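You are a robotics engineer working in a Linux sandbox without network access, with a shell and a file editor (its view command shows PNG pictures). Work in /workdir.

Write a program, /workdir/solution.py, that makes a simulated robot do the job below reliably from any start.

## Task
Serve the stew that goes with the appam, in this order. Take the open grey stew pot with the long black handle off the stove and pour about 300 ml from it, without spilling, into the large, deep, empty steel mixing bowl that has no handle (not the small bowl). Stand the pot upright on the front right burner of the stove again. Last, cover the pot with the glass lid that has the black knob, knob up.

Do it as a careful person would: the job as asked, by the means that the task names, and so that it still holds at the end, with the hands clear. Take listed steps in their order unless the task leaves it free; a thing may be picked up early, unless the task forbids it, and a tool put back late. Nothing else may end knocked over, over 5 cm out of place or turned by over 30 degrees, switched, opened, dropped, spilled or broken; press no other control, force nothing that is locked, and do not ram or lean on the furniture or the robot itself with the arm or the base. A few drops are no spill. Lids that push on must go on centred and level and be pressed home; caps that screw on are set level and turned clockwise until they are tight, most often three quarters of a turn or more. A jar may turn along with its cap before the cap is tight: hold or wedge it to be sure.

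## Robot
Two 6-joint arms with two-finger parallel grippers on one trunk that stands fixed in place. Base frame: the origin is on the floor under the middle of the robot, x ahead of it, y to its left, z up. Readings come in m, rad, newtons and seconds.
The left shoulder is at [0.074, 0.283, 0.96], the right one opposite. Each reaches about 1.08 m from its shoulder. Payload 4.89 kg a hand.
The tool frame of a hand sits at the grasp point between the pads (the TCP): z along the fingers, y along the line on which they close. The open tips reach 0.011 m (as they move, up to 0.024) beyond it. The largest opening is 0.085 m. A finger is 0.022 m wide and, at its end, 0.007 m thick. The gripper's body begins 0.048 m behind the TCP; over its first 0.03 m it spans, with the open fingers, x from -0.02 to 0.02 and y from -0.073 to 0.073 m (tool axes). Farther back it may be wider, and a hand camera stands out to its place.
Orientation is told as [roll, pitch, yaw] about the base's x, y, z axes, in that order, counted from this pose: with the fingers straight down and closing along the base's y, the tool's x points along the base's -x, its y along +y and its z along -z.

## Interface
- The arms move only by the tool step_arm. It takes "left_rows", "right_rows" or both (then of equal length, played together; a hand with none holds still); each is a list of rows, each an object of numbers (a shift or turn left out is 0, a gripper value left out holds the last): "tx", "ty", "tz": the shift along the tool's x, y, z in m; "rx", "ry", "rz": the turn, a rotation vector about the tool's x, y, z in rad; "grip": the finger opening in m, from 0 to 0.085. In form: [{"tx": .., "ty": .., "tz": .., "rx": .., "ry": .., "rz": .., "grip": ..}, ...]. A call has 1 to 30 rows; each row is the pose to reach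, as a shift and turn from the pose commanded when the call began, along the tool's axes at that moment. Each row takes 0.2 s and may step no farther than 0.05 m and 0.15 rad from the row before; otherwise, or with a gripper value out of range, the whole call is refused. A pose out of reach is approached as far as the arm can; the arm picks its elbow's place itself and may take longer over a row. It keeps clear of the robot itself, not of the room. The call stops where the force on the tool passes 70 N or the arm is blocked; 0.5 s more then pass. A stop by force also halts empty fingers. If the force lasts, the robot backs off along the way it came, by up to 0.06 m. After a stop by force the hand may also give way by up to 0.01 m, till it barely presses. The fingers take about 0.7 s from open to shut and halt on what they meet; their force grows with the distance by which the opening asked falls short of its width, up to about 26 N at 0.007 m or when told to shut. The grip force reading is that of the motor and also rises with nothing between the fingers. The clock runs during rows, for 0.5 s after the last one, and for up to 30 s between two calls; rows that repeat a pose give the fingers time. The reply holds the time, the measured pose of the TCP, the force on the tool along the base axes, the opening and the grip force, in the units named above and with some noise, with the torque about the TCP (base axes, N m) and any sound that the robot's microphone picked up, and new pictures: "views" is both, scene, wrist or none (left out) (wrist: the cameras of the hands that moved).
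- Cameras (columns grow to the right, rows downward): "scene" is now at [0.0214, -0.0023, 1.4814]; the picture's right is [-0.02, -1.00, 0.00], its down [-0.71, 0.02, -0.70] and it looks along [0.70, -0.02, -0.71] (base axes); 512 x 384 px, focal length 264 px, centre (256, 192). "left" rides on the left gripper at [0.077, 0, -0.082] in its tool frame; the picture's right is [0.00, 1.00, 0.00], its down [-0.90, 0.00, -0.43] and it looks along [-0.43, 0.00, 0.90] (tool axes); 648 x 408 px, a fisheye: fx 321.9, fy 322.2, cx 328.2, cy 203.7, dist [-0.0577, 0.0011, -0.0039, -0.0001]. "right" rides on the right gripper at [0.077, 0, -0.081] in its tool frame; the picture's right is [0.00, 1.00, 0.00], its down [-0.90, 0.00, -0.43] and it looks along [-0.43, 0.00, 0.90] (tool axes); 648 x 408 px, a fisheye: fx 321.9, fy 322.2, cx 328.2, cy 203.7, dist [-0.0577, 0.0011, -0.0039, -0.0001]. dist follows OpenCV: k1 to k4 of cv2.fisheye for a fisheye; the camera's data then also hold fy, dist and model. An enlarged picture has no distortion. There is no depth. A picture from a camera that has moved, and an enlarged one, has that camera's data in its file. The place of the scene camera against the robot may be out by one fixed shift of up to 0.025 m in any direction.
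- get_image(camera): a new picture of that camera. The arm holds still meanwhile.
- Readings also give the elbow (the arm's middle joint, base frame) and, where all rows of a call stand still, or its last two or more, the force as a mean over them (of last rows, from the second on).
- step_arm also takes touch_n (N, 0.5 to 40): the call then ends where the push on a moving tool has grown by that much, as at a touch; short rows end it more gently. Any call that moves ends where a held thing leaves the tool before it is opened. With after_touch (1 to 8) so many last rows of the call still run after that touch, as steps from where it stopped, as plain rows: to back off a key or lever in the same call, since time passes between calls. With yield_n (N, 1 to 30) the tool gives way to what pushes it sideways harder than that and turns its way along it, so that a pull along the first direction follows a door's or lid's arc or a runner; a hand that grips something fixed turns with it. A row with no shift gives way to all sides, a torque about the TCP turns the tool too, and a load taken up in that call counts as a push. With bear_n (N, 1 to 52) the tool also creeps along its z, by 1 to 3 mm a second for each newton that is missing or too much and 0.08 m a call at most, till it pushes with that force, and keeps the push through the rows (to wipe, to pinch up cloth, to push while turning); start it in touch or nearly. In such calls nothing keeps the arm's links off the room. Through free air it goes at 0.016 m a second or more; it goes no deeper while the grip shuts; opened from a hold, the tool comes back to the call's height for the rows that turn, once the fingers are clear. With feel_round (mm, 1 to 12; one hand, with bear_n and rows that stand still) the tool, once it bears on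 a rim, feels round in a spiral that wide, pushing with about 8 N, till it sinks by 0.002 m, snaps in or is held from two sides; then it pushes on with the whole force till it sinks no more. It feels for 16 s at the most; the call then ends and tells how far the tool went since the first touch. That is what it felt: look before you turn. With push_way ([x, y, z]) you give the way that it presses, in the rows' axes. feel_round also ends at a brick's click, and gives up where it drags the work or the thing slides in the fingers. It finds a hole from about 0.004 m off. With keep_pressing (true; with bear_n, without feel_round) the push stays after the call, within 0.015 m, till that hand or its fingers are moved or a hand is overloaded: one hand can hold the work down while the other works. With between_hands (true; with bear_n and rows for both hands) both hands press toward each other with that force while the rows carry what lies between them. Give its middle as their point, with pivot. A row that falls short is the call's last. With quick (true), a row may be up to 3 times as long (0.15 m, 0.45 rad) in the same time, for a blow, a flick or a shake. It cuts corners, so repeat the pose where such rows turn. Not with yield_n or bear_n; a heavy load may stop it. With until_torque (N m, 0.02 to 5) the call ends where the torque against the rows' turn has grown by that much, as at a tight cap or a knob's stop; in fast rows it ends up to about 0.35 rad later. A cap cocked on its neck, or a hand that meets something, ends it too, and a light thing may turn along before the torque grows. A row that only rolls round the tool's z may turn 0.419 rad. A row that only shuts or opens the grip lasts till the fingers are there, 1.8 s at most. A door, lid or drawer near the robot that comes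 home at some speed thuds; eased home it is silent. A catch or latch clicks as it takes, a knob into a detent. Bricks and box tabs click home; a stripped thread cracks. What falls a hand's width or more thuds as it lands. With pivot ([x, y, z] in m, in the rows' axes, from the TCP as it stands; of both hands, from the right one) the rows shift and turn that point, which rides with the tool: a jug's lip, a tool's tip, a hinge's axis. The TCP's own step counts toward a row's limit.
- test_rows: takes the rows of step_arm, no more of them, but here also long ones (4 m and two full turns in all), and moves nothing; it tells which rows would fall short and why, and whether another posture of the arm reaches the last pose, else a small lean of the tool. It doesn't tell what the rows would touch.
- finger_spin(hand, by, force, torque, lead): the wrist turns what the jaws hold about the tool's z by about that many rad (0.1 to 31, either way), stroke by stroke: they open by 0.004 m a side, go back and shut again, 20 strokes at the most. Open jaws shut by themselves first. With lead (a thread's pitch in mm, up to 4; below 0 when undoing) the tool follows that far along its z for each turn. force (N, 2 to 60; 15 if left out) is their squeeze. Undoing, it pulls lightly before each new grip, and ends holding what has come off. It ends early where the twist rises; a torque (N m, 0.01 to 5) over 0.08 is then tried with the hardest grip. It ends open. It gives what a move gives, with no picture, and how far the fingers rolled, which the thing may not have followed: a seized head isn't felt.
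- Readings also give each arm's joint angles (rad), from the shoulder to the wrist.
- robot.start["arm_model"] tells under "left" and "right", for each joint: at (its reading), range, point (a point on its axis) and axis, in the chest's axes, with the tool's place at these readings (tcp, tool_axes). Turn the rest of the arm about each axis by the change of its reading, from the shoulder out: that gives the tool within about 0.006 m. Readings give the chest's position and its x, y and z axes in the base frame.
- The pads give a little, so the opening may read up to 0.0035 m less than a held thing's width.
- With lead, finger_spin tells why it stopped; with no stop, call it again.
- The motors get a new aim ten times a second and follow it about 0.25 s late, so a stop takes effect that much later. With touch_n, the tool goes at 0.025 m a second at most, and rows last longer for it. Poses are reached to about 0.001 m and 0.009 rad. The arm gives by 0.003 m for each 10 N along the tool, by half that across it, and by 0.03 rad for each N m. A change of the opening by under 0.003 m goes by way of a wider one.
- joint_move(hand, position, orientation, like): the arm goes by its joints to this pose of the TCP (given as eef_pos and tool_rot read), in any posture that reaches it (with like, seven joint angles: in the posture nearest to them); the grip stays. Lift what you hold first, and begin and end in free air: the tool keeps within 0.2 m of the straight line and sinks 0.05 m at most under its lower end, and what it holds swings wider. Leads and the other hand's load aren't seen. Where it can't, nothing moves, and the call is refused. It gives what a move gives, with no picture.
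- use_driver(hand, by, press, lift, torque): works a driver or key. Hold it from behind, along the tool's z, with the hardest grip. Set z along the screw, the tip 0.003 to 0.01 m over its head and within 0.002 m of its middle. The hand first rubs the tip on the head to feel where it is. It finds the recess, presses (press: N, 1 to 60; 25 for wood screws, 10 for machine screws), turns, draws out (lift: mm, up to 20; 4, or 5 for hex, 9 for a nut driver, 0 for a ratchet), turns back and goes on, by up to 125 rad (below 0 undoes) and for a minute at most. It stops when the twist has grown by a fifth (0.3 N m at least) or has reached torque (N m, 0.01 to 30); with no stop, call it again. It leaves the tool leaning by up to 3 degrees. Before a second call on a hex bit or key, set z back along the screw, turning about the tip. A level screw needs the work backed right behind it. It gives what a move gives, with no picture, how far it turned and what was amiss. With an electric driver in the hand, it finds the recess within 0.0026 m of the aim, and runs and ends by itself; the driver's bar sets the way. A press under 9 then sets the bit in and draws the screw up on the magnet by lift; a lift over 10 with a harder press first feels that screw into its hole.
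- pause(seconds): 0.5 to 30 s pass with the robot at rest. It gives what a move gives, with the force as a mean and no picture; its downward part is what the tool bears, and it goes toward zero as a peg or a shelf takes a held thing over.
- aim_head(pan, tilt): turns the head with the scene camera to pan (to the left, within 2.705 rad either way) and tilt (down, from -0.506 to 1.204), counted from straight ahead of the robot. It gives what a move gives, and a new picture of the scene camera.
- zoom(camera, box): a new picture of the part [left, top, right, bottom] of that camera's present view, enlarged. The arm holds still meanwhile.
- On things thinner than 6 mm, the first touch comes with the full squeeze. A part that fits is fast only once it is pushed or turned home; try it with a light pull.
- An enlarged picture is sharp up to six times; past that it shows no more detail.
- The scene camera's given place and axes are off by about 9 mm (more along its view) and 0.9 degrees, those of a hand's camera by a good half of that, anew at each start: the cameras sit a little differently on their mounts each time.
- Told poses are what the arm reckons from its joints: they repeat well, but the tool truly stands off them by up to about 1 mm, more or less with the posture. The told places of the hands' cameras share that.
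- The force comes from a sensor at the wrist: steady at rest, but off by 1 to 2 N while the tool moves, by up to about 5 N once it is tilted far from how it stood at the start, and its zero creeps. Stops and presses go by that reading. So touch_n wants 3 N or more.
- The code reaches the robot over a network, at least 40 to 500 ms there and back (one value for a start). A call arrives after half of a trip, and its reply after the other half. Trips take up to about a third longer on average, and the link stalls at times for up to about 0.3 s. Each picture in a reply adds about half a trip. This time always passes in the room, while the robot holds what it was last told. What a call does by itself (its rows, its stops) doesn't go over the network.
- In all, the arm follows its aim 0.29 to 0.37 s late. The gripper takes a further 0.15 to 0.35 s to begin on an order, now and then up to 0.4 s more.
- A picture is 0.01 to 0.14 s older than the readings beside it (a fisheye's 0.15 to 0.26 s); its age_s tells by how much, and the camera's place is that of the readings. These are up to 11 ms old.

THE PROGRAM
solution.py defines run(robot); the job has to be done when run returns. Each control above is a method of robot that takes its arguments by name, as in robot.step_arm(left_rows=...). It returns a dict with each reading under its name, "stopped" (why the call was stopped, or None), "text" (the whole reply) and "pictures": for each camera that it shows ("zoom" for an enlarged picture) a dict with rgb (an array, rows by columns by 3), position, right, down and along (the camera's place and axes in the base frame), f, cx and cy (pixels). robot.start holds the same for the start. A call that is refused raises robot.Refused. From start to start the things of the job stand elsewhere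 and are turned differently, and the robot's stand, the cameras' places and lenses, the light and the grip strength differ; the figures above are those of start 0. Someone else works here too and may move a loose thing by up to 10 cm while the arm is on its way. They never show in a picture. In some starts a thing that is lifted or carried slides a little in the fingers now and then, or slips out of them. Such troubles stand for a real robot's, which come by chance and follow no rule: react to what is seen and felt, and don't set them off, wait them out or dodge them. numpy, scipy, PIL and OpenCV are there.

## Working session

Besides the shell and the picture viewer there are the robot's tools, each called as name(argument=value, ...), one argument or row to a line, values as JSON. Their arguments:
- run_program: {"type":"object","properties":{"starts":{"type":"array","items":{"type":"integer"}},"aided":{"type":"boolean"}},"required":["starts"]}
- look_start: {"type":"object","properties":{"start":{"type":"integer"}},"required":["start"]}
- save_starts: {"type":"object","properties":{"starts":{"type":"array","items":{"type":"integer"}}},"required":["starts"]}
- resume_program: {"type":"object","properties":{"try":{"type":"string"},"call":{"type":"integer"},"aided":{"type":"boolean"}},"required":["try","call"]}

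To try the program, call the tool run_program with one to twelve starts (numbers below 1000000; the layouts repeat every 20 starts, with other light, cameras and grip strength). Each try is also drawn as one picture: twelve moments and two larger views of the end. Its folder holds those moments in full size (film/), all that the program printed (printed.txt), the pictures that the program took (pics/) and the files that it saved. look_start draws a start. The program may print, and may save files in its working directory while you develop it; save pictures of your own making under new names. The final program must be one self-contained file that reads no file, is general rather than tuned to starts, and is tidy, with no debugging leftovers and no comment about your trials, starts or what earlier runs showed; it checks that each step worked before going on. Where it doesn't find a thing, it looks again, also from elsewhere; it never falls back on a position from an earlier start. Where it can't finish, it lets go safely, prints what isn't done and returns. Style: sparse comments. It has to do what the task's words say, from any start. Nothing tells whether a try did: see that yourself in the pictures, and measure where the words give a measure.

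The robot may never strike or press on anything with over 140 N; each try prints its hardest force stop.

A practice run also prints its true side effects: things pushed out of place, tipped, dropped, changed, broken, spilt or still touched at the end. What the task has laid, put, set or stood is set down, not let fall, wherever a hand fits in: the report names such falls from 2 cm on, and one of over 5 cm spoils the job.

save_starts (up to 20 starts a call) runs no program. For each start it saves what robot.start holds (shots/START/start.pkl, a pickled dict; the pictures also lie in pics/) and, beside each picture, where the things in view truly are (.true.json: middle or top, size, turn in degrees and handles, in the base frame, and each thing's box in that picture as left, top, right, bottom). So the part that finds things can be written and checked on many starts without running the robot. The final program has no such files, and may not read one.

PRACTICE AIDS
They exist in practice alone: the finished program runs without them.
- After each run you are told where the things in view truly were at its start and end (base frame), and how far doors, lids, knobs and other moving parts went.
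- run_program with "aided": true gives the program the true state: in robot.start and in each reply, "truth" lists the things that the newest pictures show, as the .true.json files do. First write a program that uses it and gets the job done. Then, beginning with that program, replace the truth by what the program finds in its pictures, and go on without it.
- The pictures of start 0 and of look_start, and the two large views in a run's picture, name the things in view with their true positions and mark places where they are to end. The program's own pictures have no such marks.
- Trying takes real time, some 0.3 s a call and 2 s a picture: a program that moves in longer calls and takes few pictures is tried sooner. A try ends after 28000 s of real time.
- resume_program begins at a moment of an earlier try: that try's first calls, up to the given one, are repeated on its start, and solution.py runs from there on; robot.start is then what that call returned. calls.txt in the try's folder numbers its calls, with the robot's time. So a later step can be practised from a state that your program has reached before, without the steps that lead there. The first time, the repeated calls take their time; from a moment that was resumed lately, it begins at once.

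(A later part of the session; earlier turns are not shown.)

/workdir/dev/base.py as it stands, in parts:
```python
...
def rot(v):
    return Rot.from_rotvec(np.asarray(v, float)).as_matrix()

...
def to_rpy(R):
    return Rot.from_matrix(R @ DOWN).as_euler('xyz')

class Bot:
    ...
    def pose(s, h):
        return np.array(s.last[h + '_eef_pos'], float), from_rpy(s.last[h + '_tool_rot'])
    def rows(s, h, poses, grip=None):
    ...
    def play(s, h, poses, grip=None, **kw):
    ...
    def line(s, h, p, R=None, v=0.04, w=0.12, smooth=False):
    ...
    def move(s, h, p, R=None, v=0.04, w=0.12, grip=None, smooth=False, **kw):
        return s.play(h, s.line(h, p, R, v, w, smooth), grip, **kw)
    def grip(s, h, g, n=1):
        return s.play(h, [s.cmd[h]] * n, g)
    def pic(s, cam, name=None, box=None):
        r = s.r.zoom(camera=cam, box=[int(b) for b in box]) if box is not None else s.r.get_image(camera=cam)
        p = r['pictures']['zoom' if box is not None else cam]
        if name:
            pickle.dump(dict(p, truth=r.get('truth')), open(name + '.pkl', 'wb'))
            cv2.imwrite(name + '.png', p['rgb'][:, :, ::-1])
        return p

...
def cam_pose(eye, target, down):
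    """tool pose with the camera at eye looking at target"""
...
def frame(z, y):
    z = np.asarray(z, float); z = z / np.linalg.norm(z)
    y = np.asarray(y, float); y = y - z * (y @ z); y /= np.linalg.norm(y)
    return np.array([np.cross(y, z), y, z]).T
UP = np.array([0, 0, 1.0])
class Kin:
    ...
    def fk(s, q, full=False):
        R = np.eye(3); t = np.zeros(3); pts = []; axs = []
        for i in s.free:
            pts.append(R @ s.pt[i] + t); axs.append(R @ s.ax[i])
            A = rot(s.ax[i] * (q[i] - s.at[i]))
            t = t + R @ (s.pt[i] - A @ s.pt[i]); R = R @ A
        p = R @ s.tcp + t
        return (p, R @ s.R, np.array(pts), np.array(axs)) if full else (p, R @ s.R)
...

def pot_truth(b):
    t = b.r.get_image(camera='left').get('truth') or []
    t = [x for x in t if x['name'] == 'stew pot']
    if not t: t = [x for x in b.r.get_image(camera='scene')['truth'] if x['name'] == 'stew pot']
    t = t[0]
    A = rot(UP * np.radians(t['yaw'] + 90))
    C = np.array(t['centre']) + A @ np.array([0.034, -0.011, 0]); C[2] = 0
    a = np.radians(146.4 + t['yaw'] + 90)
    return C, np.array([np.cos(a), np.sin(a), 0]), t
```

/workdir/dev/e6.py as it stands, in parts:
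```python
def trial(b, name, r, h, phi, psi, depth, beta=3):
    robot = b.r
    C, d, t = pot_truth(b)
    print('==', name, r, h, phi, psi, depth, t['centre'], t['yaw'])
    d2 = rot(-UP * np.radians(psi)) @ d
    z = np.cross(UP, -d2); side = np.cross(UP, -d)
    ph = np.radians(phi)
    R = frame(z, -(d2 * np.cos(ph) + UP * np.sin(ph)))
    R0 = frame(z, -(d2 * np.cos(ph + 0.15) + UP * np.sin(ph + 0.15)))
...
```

resume_program(
  try="007_start0",
  call=9,
  aided=true,
)

```text
start 0: the program ran to its end; ended at 137 s after 56 calls; force stops 0; side effects: none; picture: runs/016_start0/film.png
truly, at the start (base frame, m): stew pot middle [0.743, 0.354, 0.985], turned -90.0 degrees; steel mixing bowl middle [0.545, 0.046, 0.847], turned 88.0 degrees; large glass lid middle [0.531, -0.365, 0.829], turned -78.0 degrees; front right burner knob middle [0.616, 0.34, 0.854], turned to 0.0 degrees (shut 0.0, open 150.0)
truly, at the end (base frame, m): stew pot middle [0.743, 0.355, 0.985], turned -90.0 degrees; steel mixing bowl middle [0.545, 0.046, 0.847], turned 88.0 degrees; large glass lid middle [0.531, -0.365, 0.829], turned -78.0 degrees; back right burner knob middle [0.616, 0.46, 0.854], turned to 0.0 degrees (shut 0.0, open 150.0); pan support middle [0.792, 0.35, 0.917], turned -44.0 degrees; burner head middle [0.792, 0.35, 0.909], turned 48.0 degrees; front right burner knob middle [0.616, 0.34, 0.854], turned to 0.0 degrees (shut 0.0, open 150.0); fluted dinner plate middle [0.758, 0.721, 0.949], turned -90.0 degrees; pan support middle [0.792, 0.7, 0.916], turned -70.0 degrees; burner head middle [0.792, 0.7, 0.909], turned -30.0 degrees; appam pancake middle [0.756, 0.725, 0.948]; front left burner knob middle [0.616, 0.71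, 0.854], turned to 0.0 degrees (shut 0.0, open 150.0); pan support middle [1.027, 0.35, 0.916], turned -60.0 degrees; burner head middle [1.027, 0.35, 0.909], turned 0.0 degrees
truly, parts that move: front right burner knob turns from 0 (shut) to 150 (open) degrees: 0 at the start, 0 to 0 on the way, 0 at the end; back right burner knob turns from 0 (shut) to 150 (open) degrees: 0 at the start, 0 to 0 on the way, 0 at the end; back left burner knob turns from 0 (shut) to 150 (open) degrees: 150 at the start, 150 to 150 on the way, 150 at the end; front left burner knob turns from 0 (shut) to 150 (open) degrees: 0 at the start, 0 to 0 on the way, 0 at the end
axes [[-0.81 -0.5  -0.3 ]
 [-0.37  0.03  0.93]
 [ 0.46 -0.86  0.21]]
0.18 0 [ 181.1   -0.8 1010.3] [ 0.7 -0.4 -2.1] True 14
0.165 0 [ 164.2    0.8 1011.7] [ 0.5 -1.1 -2.2] True 25
0.15 0 [ 150.2   -0.4 1010.2] [ 0.6 -0.4 -1.7] True 34
0.138 0 [ 138.3   -0.3 1007.7] [ 0.7 -0.6 -2.1] True 44
0.128 0 [ 128.5    0.2 1005.1] [ 0.7 -0.1 -1.9] True 54
0.128 0.008 [ 127.8    8.1 1004.7] [ 0.5 -0.8 -1.6] True 64
0.128 -0.008 [ 128.2   -9.2 1005.4] [ 0.5 -0.8 -1.9] True 73
0.122 0 [ 122.2    0.8 1003. ] [ 1.5 -0.5 -0.9] True 83
0.116 0 [ 115.9   -0.7 1000.4] [ 0.5 -0.8 -1.3] True 93
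0.116 0.008 [ 116.3    8.2 1000.5] [ 1.7 -0.7 -1.6] True 107
0.116 -0.008 [ 116.3   -7.7 1000.9] [ 0.3 -0.2 -0.9] True 116
0.111 0 [111.    0.2 998.3] [ 0.8 -0.1 -1.4] True 126
0.106 0 [105.6  -1.1 995.2] [ 1.2 -0.2 -0.9] True 135
0.106 0.008 [106.1   8.5 995.2] [ 1.5 -0.6 -1.4] True 144
0.106 -0.008 [105.8  -7.5 995.5] [ 1.2 -0.6 -1. ] True 153
0.102 0 [101.5  -0.8 993.4] [-0.3 -0.4 -2.7] True 163
0.098 0 [ 97.7   0.7 993.8] [-0.4  0.1 -2.1] True 172
```

```bash
head -24 /tmp/top.log | cut -c1-100
```

```text
  PID USER      PR  NI    VIRT    RES    SHR S  %CPU  %MEM     TIME+ COMMAND
 2636 agent     20   0  137384  22452  13980 R  52.6   0.6   0:00.13 python3.13
 2637 agent     20   0    8484   5528   3272 R   4.8   0.1   0:00.01 top
    1 root      10 -10   65072  12708   9916 S   0.0   0.3   0:56.81 process_a+
    2 root      20   0       0      0      0 S   0.0   0.0   0:00.00 kthreadd
    3 root      20   0       0      0      0 S   0.0   0.0   0:00.00 pool_work+
  PID USER      PR  NI    VIRT    RES    SHR S  %CPU  %MEM     TIME+ COMMAND
    1 root      10 -10   65072  12708   9916 S   0.0   0.3   0:56.83 process_a+
    2 root      20   0       0      0      0 S   0.0   0.0   0:00.00 kthreadd
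    3 root      20   0       0      0      0 S   0.0   0.0   0:00.00 pool_work+
    4 root       0 -20       0      0      0 I   0.0   0.0   0:00.00 kworker/R+
    5 root       0 -20       0      0      0 I   0.0   0.0   0:00.00 kworker/R+
  PID USER      PR  NI    VIRT    RES    SHR S  %CPU  %MEM     TIME+ COMMAND
    1 root      10 -10   65072  12708   9916 S   0.0   0.3   0:56.85 process_a+
    2 root      20   0       0      0      0 S   0.0   0.0   0:00.00 kthreadd
    3 root      20   0       0      0      0 S   0.0   0.0   0:00.00 pool_work+
    4 root       0 -20       0      0      0 I   0.0   0.0   0:00.00 kworker/R+
    5 root       0 -20       0      0      0 I   0.0   0.0   0:00.00 kworker/R+
  PID USER      PR  NI    VIRT    RES    SHR S  %CPU  %MEM     TIME+ COMMAND
    1 root      10 -10   65072  12708   9916 S   0.0   0.3   0:56.87 process_a+
    2 root      20   0       0      0      0 S   0.0   0.0   0:00.00 kthreadd
    3 root      20   0       0      0      0 S   0.0   0.0   0:00.00 pool_work+
    4 root       0 -20       0      0      0 I   0.0   0.0   0:00.00 kworker/R+
    5 root       0 -20       0      0      0 I   0.0   0.0   0:00.00 kworker/R+
```

```bash
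cd /workdir; cat > dev/e10.py <<'EOF'
def run(robot):
    T0 = time.time()
    b = Bot(robot)
    C = np.array([0.777, 0.343, 0]); a = np.radians(146.4); d = np.array([np.cos(a), np.sin(a), 0])
    side = np.cross(UP, -d); A = np.array([d, side, UP])
    d2 = rot(-UP * np.radians(18)) @ d
    z = np.cross(UP, -d2)
    b.move('left', C + d * 0.25 + UP * 1.12, frame(z, -(d2 * 0.5 + UP * 0.86)), grip=0.085)
    ph = np.radians(48)
    R = frame(z, -(d2 * np.cos(ph) + UP * np.sin(ph)))
    corner = np.array([0.011, 0.0425, 0.011])
    def at(r, s, h): return C + d * r + side * s + UP * h - R @ corner
    t = robot.test_rows(left_rows=b.rows('left', [(at(0.22, 0.01, 0.99), R), (at(0.09, 0.014, 0.98), R), (at(0.09, 0.0, 0.98), R)]))['text']
    if 'every row' not in t: print(t); return
    b.move('left', at(0.22, 0.01, 0.99), R)
    f0 = np.array(robot.pause(seconds=1)['left_mean force'])
    def probe(q0, dq, n=20):
        q0 = np.array(q0); dq = np.array(dq)
        b.move('left', at(*q0), v=0.02)
        poses = [(at(*(q0 + dq * 0.0008 * k)), R) for k in range(1, n + 1)]
        b.last = robot.step_arm(left_rows=b.rows('left', poses), touch_n=3)
        b.cmd['left'] = pm, Rm = b.pose('left')
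        q = A @ (pm + Rm @ corner - C)
        print(q0, dq, (q * 1000).round(1), (A @ (np.array(b.last['left_contact_force']) - f0)).round(1), bool(b.last['stopped']), round(time.time() - T0))
        b.move('left', at(*q0), v=0.02)
        return q
    b.move('left', at(0.115, 0.01, 0.988), v=0.02)
    for s in (0.012, 0.004):
        w = probe([0.106, s, 0.989], [-1, 0, 0], 25)
        for r in (0.105, 0.102, 0.100, 0.098, 0.096, 0.094):
            if r > w[0] + 0.0003: probe([r, s, 0.988], [0, 0, 1])
        if s > 0.01:
            b.move('left', at(w[0] + 0.001, s, 0.991), v=0.01)
            b.pic('left', 'a'); b.pic('left', 'az', [380, 180, 560, 360])
            b.move('left', at(0.106, s, 0.988), v=0.01)
    # upper edge on the top face
    corner[:] = [-0.011, -0.0425, 0.011]
    for r in (0.16, 0.17, 0.18):
        probe([r, 0.025, 1.033], [0, 0, -1])
    b.move('left', at(0.26, 0.025, 1.035), v=0.02)
    # side view of the root
    for k, (eye, tg) in enumerate([(C + d * 0.10 - side * 0.16 + UP * 1.0, C + d * 0.10 + UP * 1.0)]):
        R = frame(z, -d2)
        R = rot(-d2 * 0) @ R
    b.pic('left', 'b')
EOF
cat dev/base.py dev/e10.py > solution.py
```

```text
(no output)
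```

resume_program(
  try="007_start0",
  call=9,
)

```text
start 0: the program ran to its end; ended at 128 s after 62 calls; force stops 0; side effects: none; picture: runs/017_start0/film.png
truly, at the start (base frame, m): stew pot middle [0.743, 0.354, 0.985], turned -90.0 degrees; steel mixing bowl middle [0.545, 0.046, 0.847], turned 88.0 degrees; large glass lid middle [0.531, -0.365, 0.829], turned -78.0 degrees; front right burner knob middle [0.616, 0.34, 0.854], turned to 0.0 degrees (shut 0.0, open 150.0)
truly, at the end (base frame, m): stew pot middle [0.744, 0.354, 0.985], turned -90.0 degrees; steel mixing bowl middle [0.545, 0.046, 0.847], turned 88.0 degrees; large glass lid middle [0.531, -0.365, 0.829], turned -78.0 degrees; back right burner knob middle [0.616, 0.46, 0.854], turned to 0.0 degrees (shut 0.0, open 150.0); back left burner knob middle [0.616, 0.59, 0.854], turned to 150.0 degrees (shut 0.0, open 150.0); front right burner knob middle [0.616, 0.34, 0.854], turned to 0.0 degrees (shut 0.0, open 150.0); burner head middle [0.792, 0.35, 0.909], turned 48.0 degrees; pan support middle [0.793, 0.349, 0.917], turned -44.0 degrees; front left burner knob middle [0.616, 0.71, 0.854], turned to 0.0 degrees (shut 0.0, open 150.0); fluted dinner plate middle [0.758, 0.721, 0.949], turned -90.0 degrees; appam pancake middle [0.756, 0.725, 0.948]; pan support middle [0.792, 0.7, 0.916], turned -70.0 degrees; burner head middle [0.792, 0.7, 0.909], turned -30.0 degrees
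truly, parts that move: front right burner knob turns from 0 (shut) to 150 (open) degrees: 0 at the start, 0 to 0 on the way, 0 at the end; back right burner knob turns from 0 (shut) to 150 (open) degrees: 0 at the start, 0 to 0 on the way, 0 at the end; back left burner knob turns from 0 (shut) to 150 (open) degrees: 150 at the start, 150 to 150 on the way, 150 at the end; front left burner knob turns from 0 (shut) to 150 (open) degrees: 0 at the start, 0 to 0 on the way, 0 at the end
[0.106 0.012 0.989] [-1  0  0] [ 92.2  11.4 989.5] [ 0.3  0.2 -0.1] True 18
[0.105 0.012 0.988] [0 0 1] [105.4  12.1 994.4] [ 0.7 -0.4 -1.3] True 27
[0.102 0.012 0.988] [0 0 1] [101.5  11.7 992.5] [-0.  -0.4 -1.8] True 36
[0.1   0.012 0.988] [0 0 1] [100.   11.7 992.7] [ 0.5 -0.7 -2.2] True 45
[0.098 0.012 0.988] [0 0 1] [ 98.1  11.8 993.1] [ 0.3 -0.4 -1.5] True 55
[0.096 0.012 0.988] [0 0 1] [ 95.7  12.2 993.2] [ 0.4 -0.6 -2. ] True 65
[0.094 0.012 0.988] [0 0 1] [ 94.3  11.9 993.3] [ 0.2 -0.8 -1.2] True 74
[0.106 0.004 0.989] [-1  0  0] [ 92.4   4.4 989.7] [0.5 0.3 0.1] True 100
[0.105 0.004 0.988] [0 0 1] [105.2   3.7 994.4] [ 0.7 -0.6 -2. ] True 109
[0.102 0.004 0.988] [0 0 1] [102.2   4.8 992.6] [ 0.2 -0.7 -2.3] True 117
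[0.1   0.004 0.988] [0 0 1] [100.3   3.6 992.9] [ 0.5 -0.5 -2.2] True 125
[0.098 0.004 0.988] [0 0 1] [ 97.3   3.9 993.3] [ 0.  -0.5 -1.6] True 133
[0.096 0.004 0.988] [0 0 1] [ 95.6   3.7 993.4] [ 0.3 -0.1 -1.4] True 142
[0.094 0.004 0.988] [0 0 1] [ 94.7   4.2 993.4] [ 0.1 -0.3 -2. ] True 151
[0.16  0.025 1.033] [ 0  0 -1] [ 160.8   25.  1027.8] [ 1.1 -0.3  0.8] True 160
[0.17  0.025 1.033] [ 0  0 -1] [ 169.1   24.9 1028.5] [-0.   0.3  1.3] True 169
[0.18  0.025 1.033] [ 0  0 -1] [ 179.9   25.3 1027.9] [-0.6 -0.4  0.6] True 176
```

```bash
cd /workdir; python - <<'EOF'
s=open('dev/e10.py').read()
i=s.index("    b.move('left', at(0.115, 0.01, 0.988), v=0.02)")
s=s[:i]+'''    b.move('left', at(0.163, 0.016, 1.004), v=0.02)
    f0 = np.array(robot.pause(seconds=3)['left_mean force'])
    def go(r, s, h, tag):
        p = at(r, s, h)
        poses = b.line('left', p, v=0.001)
        b.play('left', poses + [poses[-1]] * 4)
        pm, Rm = b.pose('left')
        print(tag, (A @ (pm + Rm @ corner - C) * 1000).round(1), (A @ (np.array(b.last['left_mean force']) - f0)).round(1), (A @ np.array(b.last['left_moment'])).round(2), round(time.time() - T0))
    go(0.163, 0.016, 1.0145, 'up')
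    for k in range(3):
        go(0.159, 0.016, 1.0145, 'in')
        go(0.167, 0.016, 1.0145, 'out')
        if time.time() - T0 > 400: return
    go(0.163, 0.016, 1.0145, 'mid')
    for k in range(2):
        go(0.163, 0.012, 1.0145, 's-')
        go(0.163, 0.020, 1.0145, 's+')
        if time.time() - T0 > 400: return
    go(0.163, 0.016, 1.004, 'down')
'''
open('dev/e11.py','w').write(s)
EOF
cat dev/base.py dev/e11.py > solution.py
```

```text
(no output)
```

resume_program(
  try="007_start0",
  call=9,
)

```text
start 0: the program ran to its end; ended at 74 s after 19 calls; force stops 0; side effects: none; picture: runs/018_start0/film.png
truly, at the start (base frame, m): stew pot middle [0.743, 0.354, 0.985], turned -90.0 degrees; steel mixing bowl middle [0.545, 0.046, 0.847], turned 88.0 degrees; large glass lid middle [0.531, -0.365, 0.829], turned -78.0 degrees; front right burner knob middle [0.616, 0.34, 0.854], turned to 0.0 degrees (shut 0.0, open 150.0)
truly, at the end (base frame, m): stew pot middle [0.74, 0.358, 0.985], turned -91.0 degrees; steel mixing bowl middle [0.545, 0.046, 0.847], turned 88.0 degrees; large glass lid middle [0.531, -0.365, 0.829], turned -78.0 degrees; back right burner knob middle [0.616, 0.46, 0.854], turned to 0.0 degrees (shut 0.0, open 150.0); back left burner knob middle [0.616, 0.59, 0.854], turned to 150.0 degrees (shut 0.0, open 150.0); front right burner knob middle [0.616, 0.34, 0.854], turned to 0.0 degrees (shut 0.0, open 150.0); pan support middle [0.79, 0.351, 0.917], turned -44.0 degrees; burner head middle [0.792, 0.35, 0.909], turned 48.0 degrees; front left burner knob middle [0.616, 0.71, 0.854], turned to 0.0 degrees (shut 0.0, open 150.0); fluted dinner plate middle [0.758, 0.721, 0.949], turned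 -90.0 degrees; appam pancake middle [0.756, 0.725, 0.948]; pan support middle [0.792, 0.7, 0.916], turned -70.0 degrees; burner head middle [0.792, 0.7, 0.909], turned -30.0 degrees; pan support middle [1.027, 0.35, 0.916], turned -60.0 degrees; burner head middle [1.027, 0.35, 0.909], turned 0.0 degrees
truly, parts that move: front right burner knob turns from 0 (shut) to 150 (open) degrees: 0 at the start, 0 to 0 on the way, 0 at the end; back right burner knob turns from 0 (shut) to 150 (open) degrees: 0 at the start, 0 to 0 on the way, 0 at the end; back left burner knob turns from 0 (shut) to 150 (open) degrees: 150 at the start, 150 to 150 on the way, 150 at the end; front left burner knob turns from 0 (shut) to 150 (open) degrees: 0 at the start, 0 to 0 on the way, 0 at the end
up [ 162.9   15.6 1013.2] [-3.2 -0.  -6.8] [ 0.01  0.21 -0.11] 20
in [ 160.3   16.1 1013.8] [ 2.5 -0.2 -4.4] [ 0.25  0.32 -0.28] 24
out [ 167.2   16.1 1012.9] [-3.9 -0.1 -6.8] [ 0.07  0.2  -0.16] 31
in [ 160.3   15.9 1013.3] [ 1.7  0.1 -4.4] [ 0.22  0.31 -0.26] 36
out [ 167.    16.  1012.7] [-3.7 -0.2 -7.2] [-0.01  0.21 -0.12] 43
in [ 160.3   15.6 1013.3] [ 2.4 -0.5 -4.6] [ 0.25  0.32 -0.29] 48
out [ 166.8   16.3 1012.8] [-4.1  0.2 -7.1] [ 0.05  0.21 -0.12] 55
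mid [ 164.2   15.7 1013.3] [ 2.2 -0.1 -4.6] [ 0.18  0.3  -0.26] 59
s- [ 164.1   12.4 1013.6] [-1.1  0.2 -5.5] [ 0.16  0.26 -0.13] 65
s+ [ 163.9   19.7 1013.4] [-0.6 -0.8 -5.8] [ 0.16  0.24 -0.2 ] 70
s- [ 164.    11.8 1013.3] [ 1.4  0.7 -4.2] [ 0.18  0.3  -0.28] 77
s+ [ 163.6   19.2 1013.3] [ 0.6 -0.9 -5. ] [ 0.21  0.32 -0.18] 83
down [ 163.5   15.6 1004.5] [-0.2 -0.   0.3] [ 0.26  0.1  -0.25] 89
```

```bash
cd /workdir; ls runs/002_start0 runs/003_start0 runs/004_start0 | grep -v pkl | tr '\n' ' '; sed -n '/^def run/,$p' runs/002_start0/solution.py;  sed -n '/^def run/,$p' runs/003_start0/solution.py; cat dev/mont.py
```

```text
runs/002_start0: bowl0.png bowl0z.png bowl1.png bowl1z.png calls.txt film film.png l0.png l0z.png l1.png l1z.png l2.png l2z.png l3.png l3z.png l4.png l4z.png l5.png l5z.png lid0.png lid0z.png lid1.png lid1z.png pics printed.txt s0.png s0z.png solution.py  runs/003_start0: calls.txt film film.png held.png heldl.png pics pre.png printed.txt solution.py  runs/004_start0: calls.txt film film.png held.png heldl.png pics pre.png printed.txt solution.py def run(robot):
    b = Bot(robot)
    print(robot.start.keys())
    print(robot.start['truth'])
    b.move('right', [0.35, -0.4, 1.25])
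    b.move('left', [0.35, 0.55, 1.25])
    r = robot.aim_head(pan=0.25, tilt=0.7)
    print(r['text'])
    c = b.pic('scene', 's0')
    u = project(c, [0.743, 0.37, 0.99])
    b.pic('scene', 's0z', [u[0] - 64, u[1] - 48, u[0] + 64, u[1] + 48])
    pot = np.array([0.76, 0.37, 1.0])
    k = 0
    for eye, down in [([0.62, 0.37, 1.28], [1, 0, 0]), ([0.72, 0.37, 1.3], [1, 0, 0]), ([0.62, 0.5, 1.25], [1, 0, 0]), ([0.62, 0.2, 1.25], [1, 0, 0]), ([0.5, 0.25, 1.12], [1, 0, 1]), ([0.46, 0.5, 1.10], [1, 0, 1])]:
        p, R = cam_pose(np.array(eye), pot, down)
        b.move('left', p, R)
        print(k, p, to_rpy(R), b.last['text'])
        c = b.pic('left', f'l{k}')
        u = project(c, pot)
        b.pic('left', f'l{k}z', [u[0] - 160, u[1] - 120, u[0] + 160, u[1] + 120])
        k += 1
    b.move('left', [0.35, 0.55, 1.25], DOWN)
    for name, t in (('lid', [0.531, -0.365, 0.83]), ('bowl', [0.545, 0.046, 0.85])):
        t = np.array(t)
        for j, (off, down) in enumerate((([-0.03, 0, 0.3], [1, 0, 0]), ([-0.22, -0.05, 0.16], [1, 0, 1]))):
            p, R = cam_pose(t + off, t, down)
            b.move('right', p, R)
            print(name, j, p, b.last['right_eef_pos'])
            c = b.pic('right', f'{name}{j}')
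            b.pic('right', f'{name}{j}z', [328 - 160, 204 - 120, 328 + 160, 204 + 120])
def run(robot):
    b = Bot(robot)
    b.move('right', [0.35, -0.4, 1.25])
    robot.aim_head(pan=0.3, tilt=0.65)
    C = np.array([0.777, 0.343, 0]); a = np.radians(146.4); d = np.array([np.cos(a), np.sin(a), 0]); s = np.cross(UP, -d)
    th = np.radians(40)
    z = -d * np.cos(th) - UP * np.sin(th)
    R = frame(z, s)
    p = C + d * 0.12 + UP * 1.012
    b.move('left', p - 0.12 * z + 0.05 * UP, R, grip=0.06)
    b.move('left', p - 0.06 * z, R)
    b.pic('left', 'pre')
    b.last = robot.pause(seconds=1); show(b, 'left', 'pre')
    b.move('left', p, R, v=0.01, touch_n=5)
    show(b, 'left', 'at')
    b.grip('left', 0, 2)
    b.last = robot.pause(seconds=1); show(b, 'left', 'grip', True)
    for k in range(10):
        b.move('left', p + UP * 0.004 * (k + 1), v=0.002)
        b.last = robot.pause(seconds=0.5); show(b, 'left', f'up{k}', True)
    c = b.pic('scene'); u = project(c, [0.72, 0.38, 1.02])
    b.pic('scene', 'held', [u[0] - 64, u[1] - 48, u[0] + 64, u[1] + 48])
    b.pic('left', 'heldl')
    b.move('left', p, v=0.004)
    show(b, 'left', 'down', True)
    b.grip('left', 0.06)
    b.move('left', p - 0.1 * z)
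import sys, cv2, numpy as np
out, cols, w = sys.argv[1], int(sys.argv[2]), int(sys.argv[3])
ims = [cv2.imread(f) for f in sys.argv[4:]]
ims = [cv2.resize(i, (w, int(i.shape[0] * w / i.shape[1])), interpolation=cv2.INTER_AREA if i.shape[1] > w else cv2.INTER_CUBIC) for i in ims]
h = max(i.shape[0] for i in ims)
ims = [np.pad(i, ((0, h - i.shape[0]), (0, 0), (0, 0))) for i in ims]
while len(ims) % cols: ims.append(ims[0] * 0)
cv2.imwrite(out, np.vstack([np.hstack(ims[i:i + cols]) for i in range(0, len(ims), cols)]))
```

```bash
cd /workdir; cat > dev/e12.py <<'EOF'
FLIP = [[-0.1, -0.1, 0, 1.6, 1.3, 0.6, -0.3], [-0.1, -0.1, 0, 1.6, 1.0, 0.25, -0.3], [-0.1, -0.1, 0, 1.6, 0.8, -0.25, -0.3], [-0.1, -0.1, 0, 1.6, 0.4, -0.25, -0.3],
        [-0.1, -0.1, 0, 1.6, 0.0, -0.5, -0.3], [-0.1, -0.1, 0, 1.6, 0.0, -1.0, -0.3], [-0.1, -0.1, 0, 1.6, 0.0, -1.6, -0.5], [0.1, 0, 0, 1.6, 0.0, -2.2, -0.7]]
def run(robot):
    T0 = time.time()
    print('wall', round(T0) % 100000)
    b = Bot(robot); K = Kin(robot.start, 'left')
    def tr(name):
        t = [x for x in robot.get_image(camera='scene')['truth'] if x['name'] == name]
        return t[0] if t else None
    b.move('right', [0.35, -0.45, 1.25])
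    robot.aim_head(pan=0.25, tilt=0.7)
    for q in FLIP:
        p, R = K.fk(np.array(q, float))
        b.last = robot.joint_move(hand='left', position=p.tolist(), orientation=to_rpy(R).tolist(), like=q); b.cmd['left'] = (p, R)
    C, d, t = pot_truth(b)
    side = np.cross(UP, -d); A = np.array([d, side, UP])
    d2 = rot(-UP * np.radians(20)) @ d
    z = np.cross(UP, -d2)
    ori = lambda ph: frame(z, -(d2 * np.cos(np.radians(ph)) + UP * np.sin(np.radians(ph))))
    corner = np.array([0.011, 0.038, 0.0145])
    def at(r, s, h, ph): return C + d * r + side * s + UP * h - ori(ph) @ corner, ori(ph)
    def where():
        pm, Rm = b.pose('left'); return A @ (pm + Rm @ corner - C)
    b.move('left', *at(0.23, 0.011, 1.08, 54), grip=0.076)
    t = robot.test_rows(left_rows=b.rows('left', [at(0.16, 0.011, 0.988, 54), at(0.09, 0.011, 0.988, 54), at(0.09, 0.011, 0.993, 43)]))['text']
    if 'every row' not in t: print(t); return
    b.move('left', *at(0.16, 0.011, 0.988, 54)) if False else None
    b.move('left', *at(0.16 + 0.05, 0.011, 0.988, 54))
    b.move('left', *at(0.104, 0.011, 0.988, 54), v=0.02)
    f0 = np.array(robot.pause(seconds=1)['left_mean force'])
    hit = not b.move('left', *at(0.088, 0.011, 0.988, 54), v=0.001, touch_n=3)
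    q = where(); print('wall', hit, (q * 1000).round(1))
    r = q[0] + 0.002
    b.move('left', *at(r, 0.011, 0.988, 54))
    hit = not b.move('left', *at(r, 0.011, 1.0, 54), v=0.001, touch_n=3)
    q = where(); print('ledge', hit, (q * 1000).round(1))
    h = q[2]
    b.play('left', [at(r, 0.011, h, ph) for ph in (51, 48, 46, 44, 43)])
    b.pic('left', 'seat')
    b.grip('left', 0, 2)
    def log(tag, T=0):
        r = b.last = robot.pause(seconds=T) if T else b.last
        pm, Rm = b.pose('left')
        sag = np.degrees(Rot.from_matrix(Rm @ b.cmd['left'][1].T).as_rotvec())
        F = np.array(r.get('left_mean force', r['left_contact_force'])) - f0
        print(tag, r['clock'], round(time.time() - T0), 'F', F.round(2), 'M', r['left_moment'], 'D', r['left_opening'], r['left_finger_force'], 'sag', sag.round(1), ((pm - b.cmd['left'][0]) * 1000).round(1))
        if r['left_opening'] < 0.05: raise SystemError('lost')
        return F[2]
    def pot(): 
        t = tr('stew pot')
        if t: print('    pot', t['centre'], t['yaw'], t['tilt'], t['foot_top_z'])
    log('shut'); pot()
    pg, Rg = b.pose('left')
    lip0 = C - d * 0.085 + UP * (h + 0.039)
    lip_t = Rg.T @ (lip0 - pg)
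    def pose(lip, yaw, tilt):
        Rt = rot(UP * yaw) @ rot(side * np.radians(tilt)) @ Rg
        return lip - Rt @ lip_t, Rt
    pc, Rc = b.cmd['left']
    b.move('left', pc + 0.014 * UP, rot(-side * 0.04) @ Rc, v=0.003, w=0.01); log('lift'); pot()
    b.move('left', pc + 0.05 * UP, v=0.006, smooth=True); log('lift2'); pot()
    b.pic('left', 'held')
    B = np.array(tr('steel mixing bowl')['centre']); B[2] = 0.893
    yaw = np.radians(-30); dp = rot(UP * yaw) @ d
    pr, Rr = cam_pose(B + np.array([0.0, -0.17, 0.30]), B + np.array([0, 0.05, 0]), [0, -1, 0])
    b.move('right', pr, Rr)
    b.move('left', *pose(np.array([B[0], B[1], lip0[2] + 0.05]), yaw, 0), v=0.025, w=0.04, smooth=True)
    P = lambda tl: pose(B + UP * (0.116 - 0.001 * tl), yaw, tl)
    b.move('left', *P(13), v=0.012, w=0.03, smooth=True)
    log('ready', 1); w0 = log('ready', 2); pot()
    b.pic('right', 'r0')
    tl = 31
    b.play('left', [P(a) for a in (14, 16, 18, 20, 22, 24, 26, 28, 29.5, 30.5, 31, 31, 31, 31)])
    for k in range(10):
        w = log(f'tilt {tl}') - w0
        if k % 2 == 0: b.pic('right', f'p{k}')
        if w > 2.65: break
        if w < 2.3 and tl < 35: tl += 1
        b.play('left', [P(tl)] * 4)
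    b.play('left', [P(a) for a in np.linspace(tl, 13, 9)[1:]])
    log('back', 1); w = log('back', 2) - w0; pot()
    print('poured', w)
    b.pic('right', 'r1')
    b.move('left', *pose(np.array([B[0], B[1], lip0[2] + 0.05]), yaw, 0), v=0.012, w=0.03, smooth=True)
    lipb = lip0 + np.array([0.013, 0.006, 0])
    b.move('left', *pose(lipb + 0.05 * UP, 0, 0), v=0.025, w=0.04, smooth=True)
    b.move('left', *pose(lipb + 0.012 * UP, 0, 0), v=0.008, smooth=True); log('above'); pot()
    for dz in (0.004, 0.0, -0.004, -0.008):
        b.move('left', *pose(lipb + dz * UP, 0, 0), v=0.002)
        w = log(f'dz {dz}'); pot()
        if w > -5: break
    b.grip('left', 0.076)
    log('open'); pot()
    pc, Rc = b.cmd['left']
    C = C + np.array([0.013, 0.006, 0]); q = where()
    b.play('left', [at(q[0] + 0.002, q[1], q[2] - 0.002, 50), at(q[0] + 0.004, q[1], min(q[2], h) - 0.005, 55)])
    b.move('left', *at(0.22, q[1], min(q[2], h) - 0.005, 55), v=0.02)
    log('end'); pot()
    pr, Rr = cam_pose(B + np.array([0.0, -0.01, 0.25]), B, [0, -1, 0])
    b.move('right', pr, Rr); b.pic('right', 'r2'); b.pic('right', 'r2z', [168, 84, 488, 324])
EOF
sed -i '/if False else None/d' dev/e12.py
python - <<'EOF'
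s=open('/workdir/dev/base.py').read()
e=open('/workdir/dev/e6.py').read()
i=e.index('def pot_truth'); j=e.index('def trial')
if 'def pot_truth' not in s: s+='\n'+e[i:j]
open('/workdir/dev/base.py','w').write(s)
EOF
grep -c "def pot_truth" dev/base.py; cat dev/base.py dev/e12.py > solution.py; python - <<'EOF'
import json,glob
for i in range(20):
    t={x['name']:x['centre'] for x in json.load(open(f'/workdir/shots/{i}/pics/000_scene.true.json'))['things']}
    print(i,t.get('stew pot'),t.get('steel mixing bowl'),t.get('large glass lid'))
EOF
```

```text
1
0 [0.743, 0.354, 0.985] [0.545, 0.046, 0.847] [0.531, -0.365, 0.829]
1 [0.793, 0.305, 0.985] [0.606, -0.114, 0.847] [0.592, -0.423, 0.829]
2 [0.743, 0.304, 0.985] [0.605, 0.025, 0.847] [0.553, -0.472, 0.829]
3 [0.693, 0.255, 0.985] [0.547, -0.04, 0.847] [0.507, -0.485, 0.829]
4 [0.793, 0.255, 0.985] [0.609, -0.071, 0.847] [0.638, -0.324, 0.829]
5 [0.693, 0.305, 0.985] [0.494, -0.013, 0.847] [0.49, -0.304, 0.829]
6 [0.743, 0.354, 0.985] [0.612, 0.011, 0.847] [0.532, -0.29, 0.829]
7 [0.793, 0.254, 0.985] [0.61, -0.057, 0.847] [0.631, -0.431, 0.829]
8 [0.793, 0.304, 0.985] [0.619, -0.044, 0.847] [0.603, -0.271, 0.829]
9 [0.743, 0.304, 0.985] [0.566, 0.016, 0.847] [0.532, -0.256, 0.829]
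10 [0.743, 0.255, 0.985] [0.565, -0.088, 0.847] [0.551, -0.442, 0.829]
11 [0.743, 0.304, 0.985] [0.529, -0.115, 0.847] [0.554, -0.424, 0.829]
12 [0.693, 0.354, 0.985] [0.509, 0.049, 0.847] [0.514, -0.362, 0.829]
13 [0.693, 0.354, 0.985] [0.504, 0.027, 0.847] [0.499, -0.283, 0.829]
14 [0.743, 0.254, 0.985] [0.541, -0.079, 0.847] [0.572, -0.392, 0.829]
15 [0.743, 0.254, 0.985] [0.571, -0.129, 0.847] [0.547, -0.566, 0.829]
16 [0.743, 0.304, 0.985] [0.563, -0.041, 0.847] [0.541, -0.33, 0.829]
17 [0.793, 0.354, 0.985] [0.577, 0.056, 0.847] [0.607, -0.475, 0.829]
18 [0.793, 0.304, 0.985] [0.589, 0.002, 0.847] [0.591, -0.32, 0.829]
19 [0.743, 0.304, 0.985] [0.522, -0.017, 0.847] [0.556, -0.268, 0.829]
Traceback (most recent call last):
  File "<stdin>", line 3, in <module>
ValueError: substring not found
```

run_program(
  starts=[0,3],
  aided=true,
)

```text
start 0: the program ran to its end; ended at 129 s after 70 calls; force stops 0; side effects: none; picture: runs/019_start0/film.png
truly, at the start (base frame, m): stew pot middle [0.743, 0.354, 0.985], turned -90.0 degrees; steel mixing bowl middle [0.545, 0.046, 0.847], turned 88.0 degrees; large glass lid middle [0.531, -0.365, 0.829], turned -78.0 degrees; front right burner knob middle [0.616, 0.34, 0.854], turned to 0.0 degrees (shut 0.0, open 150.0)
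truly, at the end (base frame, m): stew pot middle [0.754, 0.363, 0.985], turned -94.0 degrees; steel mixing bowl middle [0.545, 0.046, 0.847], turned 88.0 degrees; front right burner top [0.792, 0.35, 0.941], turned -90.0 degrees; large glass lid middle [0.531, -0.365, 0.829], turned -78.0 degrees; back right burner knob middle [0.616, 0.46, 0.854], turned to 0.0 degrees (shut 0.0, open 150.0); back left burner knob middle [0.616, 0.59, 0.854], turned to 150.0 degrees (shut 0.0, open 150.0); front right burner knob middle [0.616, 0.34, 0.854], turned to 0.0 degrees (shut 0.0, open 150.0); front left burner knob middle [0.616, 0.71, 0.854], turned to 0.0 degrees (shut 0.0, open 150.0); burner head middle [0.792, 0.35, 0.909], turned 48.0 degrees; pan support middle [0.794, 0.349, 0.917], turned -44.0 degrees; fluted dinner plate middle [0.758, 0.721, 0.949], turned -90.0 degrees; appam pancake middle [0.756, 0.725, 0.948]; pan support middle [0.792, 0.7, 0.916], turned -70.0 degrees; appam pan middle [0.828, 0.015, 0.826], turned -90.0 degrees; batter pot middle [0.8, -0.24, 0.846], turned -90.0 degrees; top drawer middle [0.708, -0.13, 0.681], slid to 0.0 (shut 0.0, open 0.475)
truly, parts that move: front right burner knob turns from 0 (shut) to 150 (open) degrees: 0 at the start, 0 to 0 on the way, 0 at the end; back right burner knob turns from 0 (shut) to 150 (open) degrees: 0 at the start, 0 to 0 on the way, 0 at the end; back left burner knob turns from 0 (shut) to 150 (open) degrees: 150 at the start, 150 to 150 on the way, 150 at the end; front left burner knob turns from 0 (shut) to 150 (open) degrees: 0 at the start, 0 to 0 on the way, 0 at the end; top drawer slides from 0 (shut) to 475 (open) mm: 0 at the start, 0 to 0 on the way, 0 at the end
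0.2 -0.3  0.2]
    pot [0.742, 0.355, 1.045] -93.0 6 [0.982, 1.108]
ready 66.6 148 F [ -1.62  -0.59 -21.53] M [2.35, 1.2, -0.14] D 0.0687 23.3 sag [-0.   0.1 -0. ] [-0.4  0.6  0.3]
ready 69.5 153 F [ -1.52  -0.47 -21.56] M [2.36, 1.21, -0.12] D 0.0687 23.8 sag [-0.   0.1 -0. ] [-0.4  0.6  0.3]
    pot [0.478, 0.159, 0.978] -123.0 12 [0.9, 1.055]
tilt 31 74.4 189 F [ -1.31  -0.27 -20.54] M [1.8, 0.81, -0.23] D 0.0687 23.5 sag [-1.2 -0.6 -0.1] [-0.4  0.6  1.2]
tilt 32 76.8 225 F [ -1.12  -0.22 -19.34] M [1.72, 0.8, -0.16] D 0.0687 23.4 sag [-1.1 -0.5 -0.3] [-0.3  0.5  1.6]
tilt 33 78.8 248 F [ -1.08  -0.14 -19.2 ] M [1.67, 0.7, -0.18] D 0.0687 23.5 sag [-1.5 -0.9 -0.2] [-0.   0.6  1.5]
tilt 33 81.1 273 F [ -0.91  -0.13 -18.93] M [1.64, 0.7, -0.22] D 0.0687 23.6 sag [-1.6 -0.9 -0.2] [-0.   0.6  1.5]
tilt 33 82.9 290 F [ -0.92  -0.21 -18.94] M [1.64, 0.74, -0.19] D 0.0687 23.8 sag [-1.6 -0.9 -0.2] [-0.   0.6  1.6]
tilt 33 85.2 317 F [ -0.95  -0.34 -18.9 ] M [1.63, 0.7, -0.17] D 0.0687 23.2 sag [-1.6 -0.9 -0.2] [-0.   0.6  1.6]
back 89.7 347 F [ -1.96   0.07 -18.06] M [1.93, 0.98, -0.21] D 0.0687 23.4 sag [-0.6 -0.1 -0.3] [-0.4  0.6  0.6]
back 92.7 354 F [ -1.77  -0.03 -18.02] M [1.92, 0.93, -0.22] D 0.0687 23.8 sag [-0.6 -0.1 -0.3] [-0.4  0.6  0.6]
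    pot [0.479, 0.158, 0.979] -123.0 11 [0.903, 1.055]
poured 3.539999999999999
above 105.7 376 F [  0.44  -0.62 -17.47] M [1.07, 1.91, -0.2] D 0.0687 22.9 sag [-0.1  0.2 -0.4] [0.5 0.4 0.9]
    pot [0.753, 0.365, 0.997] -92.0 2 [0.947, 1.047]
dz 0.004 108.3 382 F [  0.64  -0.22 -17.77] M [1.09, 1.89, -0.21] D 0.0687 22.7 sag [-0.1  0.2 -0.3] [0.1 0.5 1.1]
    pot [0.752, 0.365, 0.989] -92.0 2 [0.939, 1.039]
dz 0.0 110.4 387 F [  0.34  -0.82 -17.37] M [1.09, 1.82, -0.2] D 0.0687 23.0 sag [-0.1  0.1 -0.3] [0.3 0.6 1.4]
    pot [0.753, 0.365, 0.986] -92.0 2 [0.936, 1.035]
dz -0.004 112.6 391 F [-1.46 -0.42 -7.97] M [0.78, 1.37, -0.22] D 0.0687 22.8 sag [-0.4 -0.8 -0.3] [-0.5 -0.   3.7]
    pot [0.752, 0.365, 0.985] -92.0 2 [0.934, 1.037]
dz -0.008 115.5 397 F [-0.46 -0.12 -8.77] M [0.66, 1.37, -0.28] D 0.0629 24.0 sag [-0.7 -0.9 -0.1] [-0.9 -0.6  2.2]
    pot [0.753, 0.367, 0.987] -92.0 7 [0.924, 1.05]
open 118.5 408 F [ 0.09 -0.26 -2.24] M [0.16, 0.43, -0.19] D 0.0768 1.0 sag [-1.  -0.9  0.2] [-1.1 -0.1  4.9]
    pot [0.753, 0.363, 0.985] -94.0 2 [0.934, 1.036]
end 123.8 421 F [ 0.54 -0.32  0.43] M [-0.14, 0.2, -0.2] D 0.0765 0.1 sag [0.  0.1 0.1] [ 0.1 -0.2 -0. ]
    pot [0.754, 0.363, 0.985] -94.0 2 [0.936, 1.034]

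start 3: the program ran to its end; ended at 96 s after 64 calls; force stops 0; side effects: none; picture: runs/019_start3/film.png
truly, at the start (base frame, m): stew pot middle [0.693, 0.255, 0.985], turned -90.0 degrees; steel mixing bowl middle [0.547, -0.04, 0.847], turned -12.0 degrees; large glass lid middle [0.507, -0.485, 0.829], turned 158.0 degrees; front right burner knob middle [0.566, 0.24, 0.854], turned to 0.0 degrees (shut 0.0, open 150.0); back right burner knob middle [0.566, 0.36, 0.854], turned to 0.0 degrees (shut 0.0, open 150.0); pan support middle [0.742, 0.25, 0.917], turned -44.0 degrees
truly, at the end (base frame, m): stew pot middle [0.705, 0.262, 0.985], turned -94.0 degrees; steel mixing bowl middle [0.547, -0.04, 0.847], turned -12.0 degrees; large glass lid middle [0.507, -0.485, 0.829], turned 158.0 degrees; back right burner knob middle [0.566, 0.36, 0.854], turned to 0.0 degrees (shut 0.0, open 150.0); back left burner knob middle [0.566, 0.49, 0.854], turned to 150.0 degrees (shut 0.0, open 150.0); front right burner knob middle [0.566, 0.24, 0.854], turned to 0.0 degrees (shut 0.0, open 150.0); front left burner knob middle [0.566, 0.61, 0.854], turned to 0.0 degrees (shut 0.0, open 150.0); burner head middle [0.742, 0.25, 0.909], turned 48.0 degrees; pan support middle [0.744, 0.249, 0.917], turned -44.0 degrees; fluted dinner plate middle [0.708, 0.621, 0.949], turned -90.0 degrees; appam pancake middle [0.706, 0.625, 0.948]; pan support middle [0.742, 0.6, 0.916], turned -70.0 degrees; appam pan middle [0.778, -0.085, 0.826], turned -90.0 degrees; batter pot middle [0.75, -0.34, 0.846], turned -90.0 degrees; top drawer middle [0.658, -0.23, 0.681], slid to 0.0 (shut 0.0, open 0.475); steel tumbler middle [0.903, -0.195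, 0.848], turned -90.0 degrees
truly, parts that move: front right burner knob turns from 0 (shut) to 150 (open) degrees: 0 at the start, 0 to 0 on the way, 0 at the end; back right burner knob turns from 0 (shut) to 150 (open) degrees: 0 at the start, 0 to 0 on the way, 0 at the end; back left burner knob turns from 0 (shut) to 150 (open) degrees: 150 at the start, 150 to 150 on the way, 150 at the end; front left burner knob turns from 0 (shut) to 150 (open) degrees: 0 at the start, 0 to 0 on the way, 0 at the end; top drawer slides from 0 (shut) to 475 (open) mm: 0 at the start, 0 to 0 on the way, 0 at the end
ies on the row's line, as far along as the tool got
ledge True [ 92.5  10.9 992.9]
shut 34.4 40 F [ 0.09 -0.42 -1.06] M [1.08, 1.25, 0.01] D 0.0693 28.4 sag [2.2 1.9 0.2] [-0.1  0.5 -1.3]
    pot [0.69, 0.256, 0.985] -93.0 2 [0.935, 1.035]
lift 37.0 49 F [  0.48  -0.34 -22.14] M [1.63, 2.21, 0.05] D 0.0693 28.3 sag [0.4 0.6 0.4] [ 0.2  0.9 -1.1]
    pot [0.692, 0.255, 1.006] -94.0 6 [0.945, 1.068]
lift2 40.8 71 F [ -0.12   0.06 -22.64] M [1.69, 2.18, -0.03] D 0.0693 28.6 sag [0.1 0.4 0.2] [ 0.5  0.4 -0.4]
    pot [0.692, 0.254, 1.044] -94.0 6 [0.981, 1.107]
ready 55.4 135 F [  0.13   0.91 -23.08] M [2.35, 0.95, -0.3] D 0.0693 28.2 sag [0.1 0.1 0.3] [0.1 0.4 1.2]
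ready 57.9 137 F [  0.09   1.05 -22.99] M [2.34, 1.02, -0.26] D 0.0693 28.8 sag [0.1 0.1 0.3] [0.1 0.4 1.2]
    pot [0.48, 0.072, 0.979] -124.0 12 [0.901, 1.056]
tilt 31 61.7 177 F [  0.28   0.51 -20.91] M [1.8, 0.76, -0.22] D 0.0693 28.4 sag [-1.1 -0.5 -0.1] [0.6 0.2 1.7]
tilt 32 63.4 207 F [  0.13   0.66 -20.33] M [1.69, 0.71, -0.23] D 0.0693 28.6 sag [-0.9 -0.5  0.3] [ 0.2 -0.3  1.5]
back 67.3 240 F [  0.13   0.68 -19.72] M [2.01, 0.82, -0.21] D 0.0693 27.9 sag [-0.4 -0.1  0.2] [0.1 0.5 0.7]
back 69.8 242 F [  0.     0.61 -19.78] M [2.0, 0.83, -0.23] D 0.0693 28.5 sag [-0.4 -0.1  0.2] [0.1 0.5 0.7]
    pot [0.481, 0.072, 0.979] -124.0 11 [0.903, 1.055]
poured 3.210000000000001
above 80.5 261 F [ -0.42   0.16 -18.04] M [1.29, 1.98, -0.06] D 0.0693 28.3 sag [0.2 0.4 0.1] [0.4 0.3 0.4]
    pot [0.703, 0.263, 0.997] -93.0 2 [0.948, 1.045]
dz 0.004 82.4 266 F [  0.18  -0.04 -18.64] M [1.33, 1.93, 0.01] D 0.0693 28.3 sag [0.2 0.4 0.1] [0.4 0.5 0.2]
    pot [0.704, 0.263, 0.989] -93.0 2 [0.94, 1.038]
dz 0.0 83.8 270 F [ -0.12  -0.24 -18.14] M [1.28, 1.87, 0.04] D 0.0693 28.4 sag [0.  0.3 0. ] [-0.6  0.5  0.4]
    pot [0.703, 0.263, 0.985] -93.0 2 [0.936, 1.034]
dz -0.004 85.3 274 F [-1.52  1.46 -8.04] M [0.98, 1.4, 0.06] D 0.0693 28.1 sag [-0.4 -0.7  0.1] [-0.5  0.4  2.7]
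    pot [0.703, 0.262, 0.985] -93.0 2 [0.933, 1.037]
dz -0.008 86.7 277 F [-3.62  1.36 -3.44] M [0.79, 1.04, -0.03] D 0.0677 24.5 sag [-1.  -1.3  0. ] [-0.3  0.2  4.4]
    pot [0.704, 0.263, 0.986] -93.0 4 [0.929, 1.042]
open 89.5 282 F [ 0.87 -0.96 -2.31] M [-0.03, 0.3, 0.01] D 0.0766 0.6 sag [-1.5 -2.4 -0.1] [ 0.3 -0.1  7.3]
    pot [0.704, 0.261, 0.985] -94.0 2 [0.935, 1.035]
end 93.8 287 F [ 0.18 -0.74  0.26] M [-0.08, 0.14, 0.11] D 0.0766 0.1 sag [0.2 0.1 0. ] [-0.6  0.1  0.1]
    pot [0.705, 0.262, 0.985] -94.0 2 [0.936, 1.034]
```

```bash
cd /workdir; head -14 runs/019_start0/printed.txt | cut -c1-200; cd runs; python ../dev/mont.py /tmp/m.png 3 540 019_start0/{seat,held,p0,p2,r1,r2z}.png 019_start3/{p0,r1,r2z}.png
```

```text
wall 31702
stopped stopped in row 16 (left hand): the force on the tool changed by as much as was asked; the commanded pose now lies on the row's line, as far along as the tool got
wall True [ 91.7  10.9 987.9]
stopped stopped in row 10 (left hand): the force on the tool changed by as much as was asked; the commanded pose now lies on the row's line, as far along as the tool got
ledge True [ 93.1  10.7 993.5]
shut 42.2 46 F [ 0.63 -1.21 -1.44] M [0.96, 1.31, -0.25] D 0.0687 23.8 sag [ 1.9  2.  -0. ] [-0.3  0.  -1.9]
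    pot [0.741, 0.356, 0.985] -93.0 2 [0.935, 1.035]
lift 44.9 50 F [ -0.16  -0.22 -22.57] M [1.61, 2.29, -0.26] D 0.0687 23.0 sag [ 3.2  3.9 -0.3] [-0.6  0.7 -4.9]
    pot [0.74, 0.356, 0.996] -93.0 2 [0.946, 1.046]
lift2 49.3 69 F [  0.54  -0.32 -22.47] M [1.57, 2.33, -0.19] D 0.0687 23.3 sag [ 0.1  0.3 -0.1] [-0.2 -0.3  0.2]
    pot [0.742, 0.355, 1.045] -93.0 6 [0.982, 1.108]
ready 66.6 148 F [ -1.62  -0.59 -21.53] M [2.35, 1.2, -0.14] D 0.0687 23.3 sag [-0.   0.1 -0. ] [-0.4  0.6  0.3]
ready 69.5 153 F [ -1.52  -0.47 -21.56] M [2.36, 1.21, -0.12] D 0.0687 23.8 sag [-0.   0.1 -0. ] [-0.4  0.6  0.3]
    pot [0.478, 0.159, 0.978] -123.0 12 [0.9, 1.055]
```

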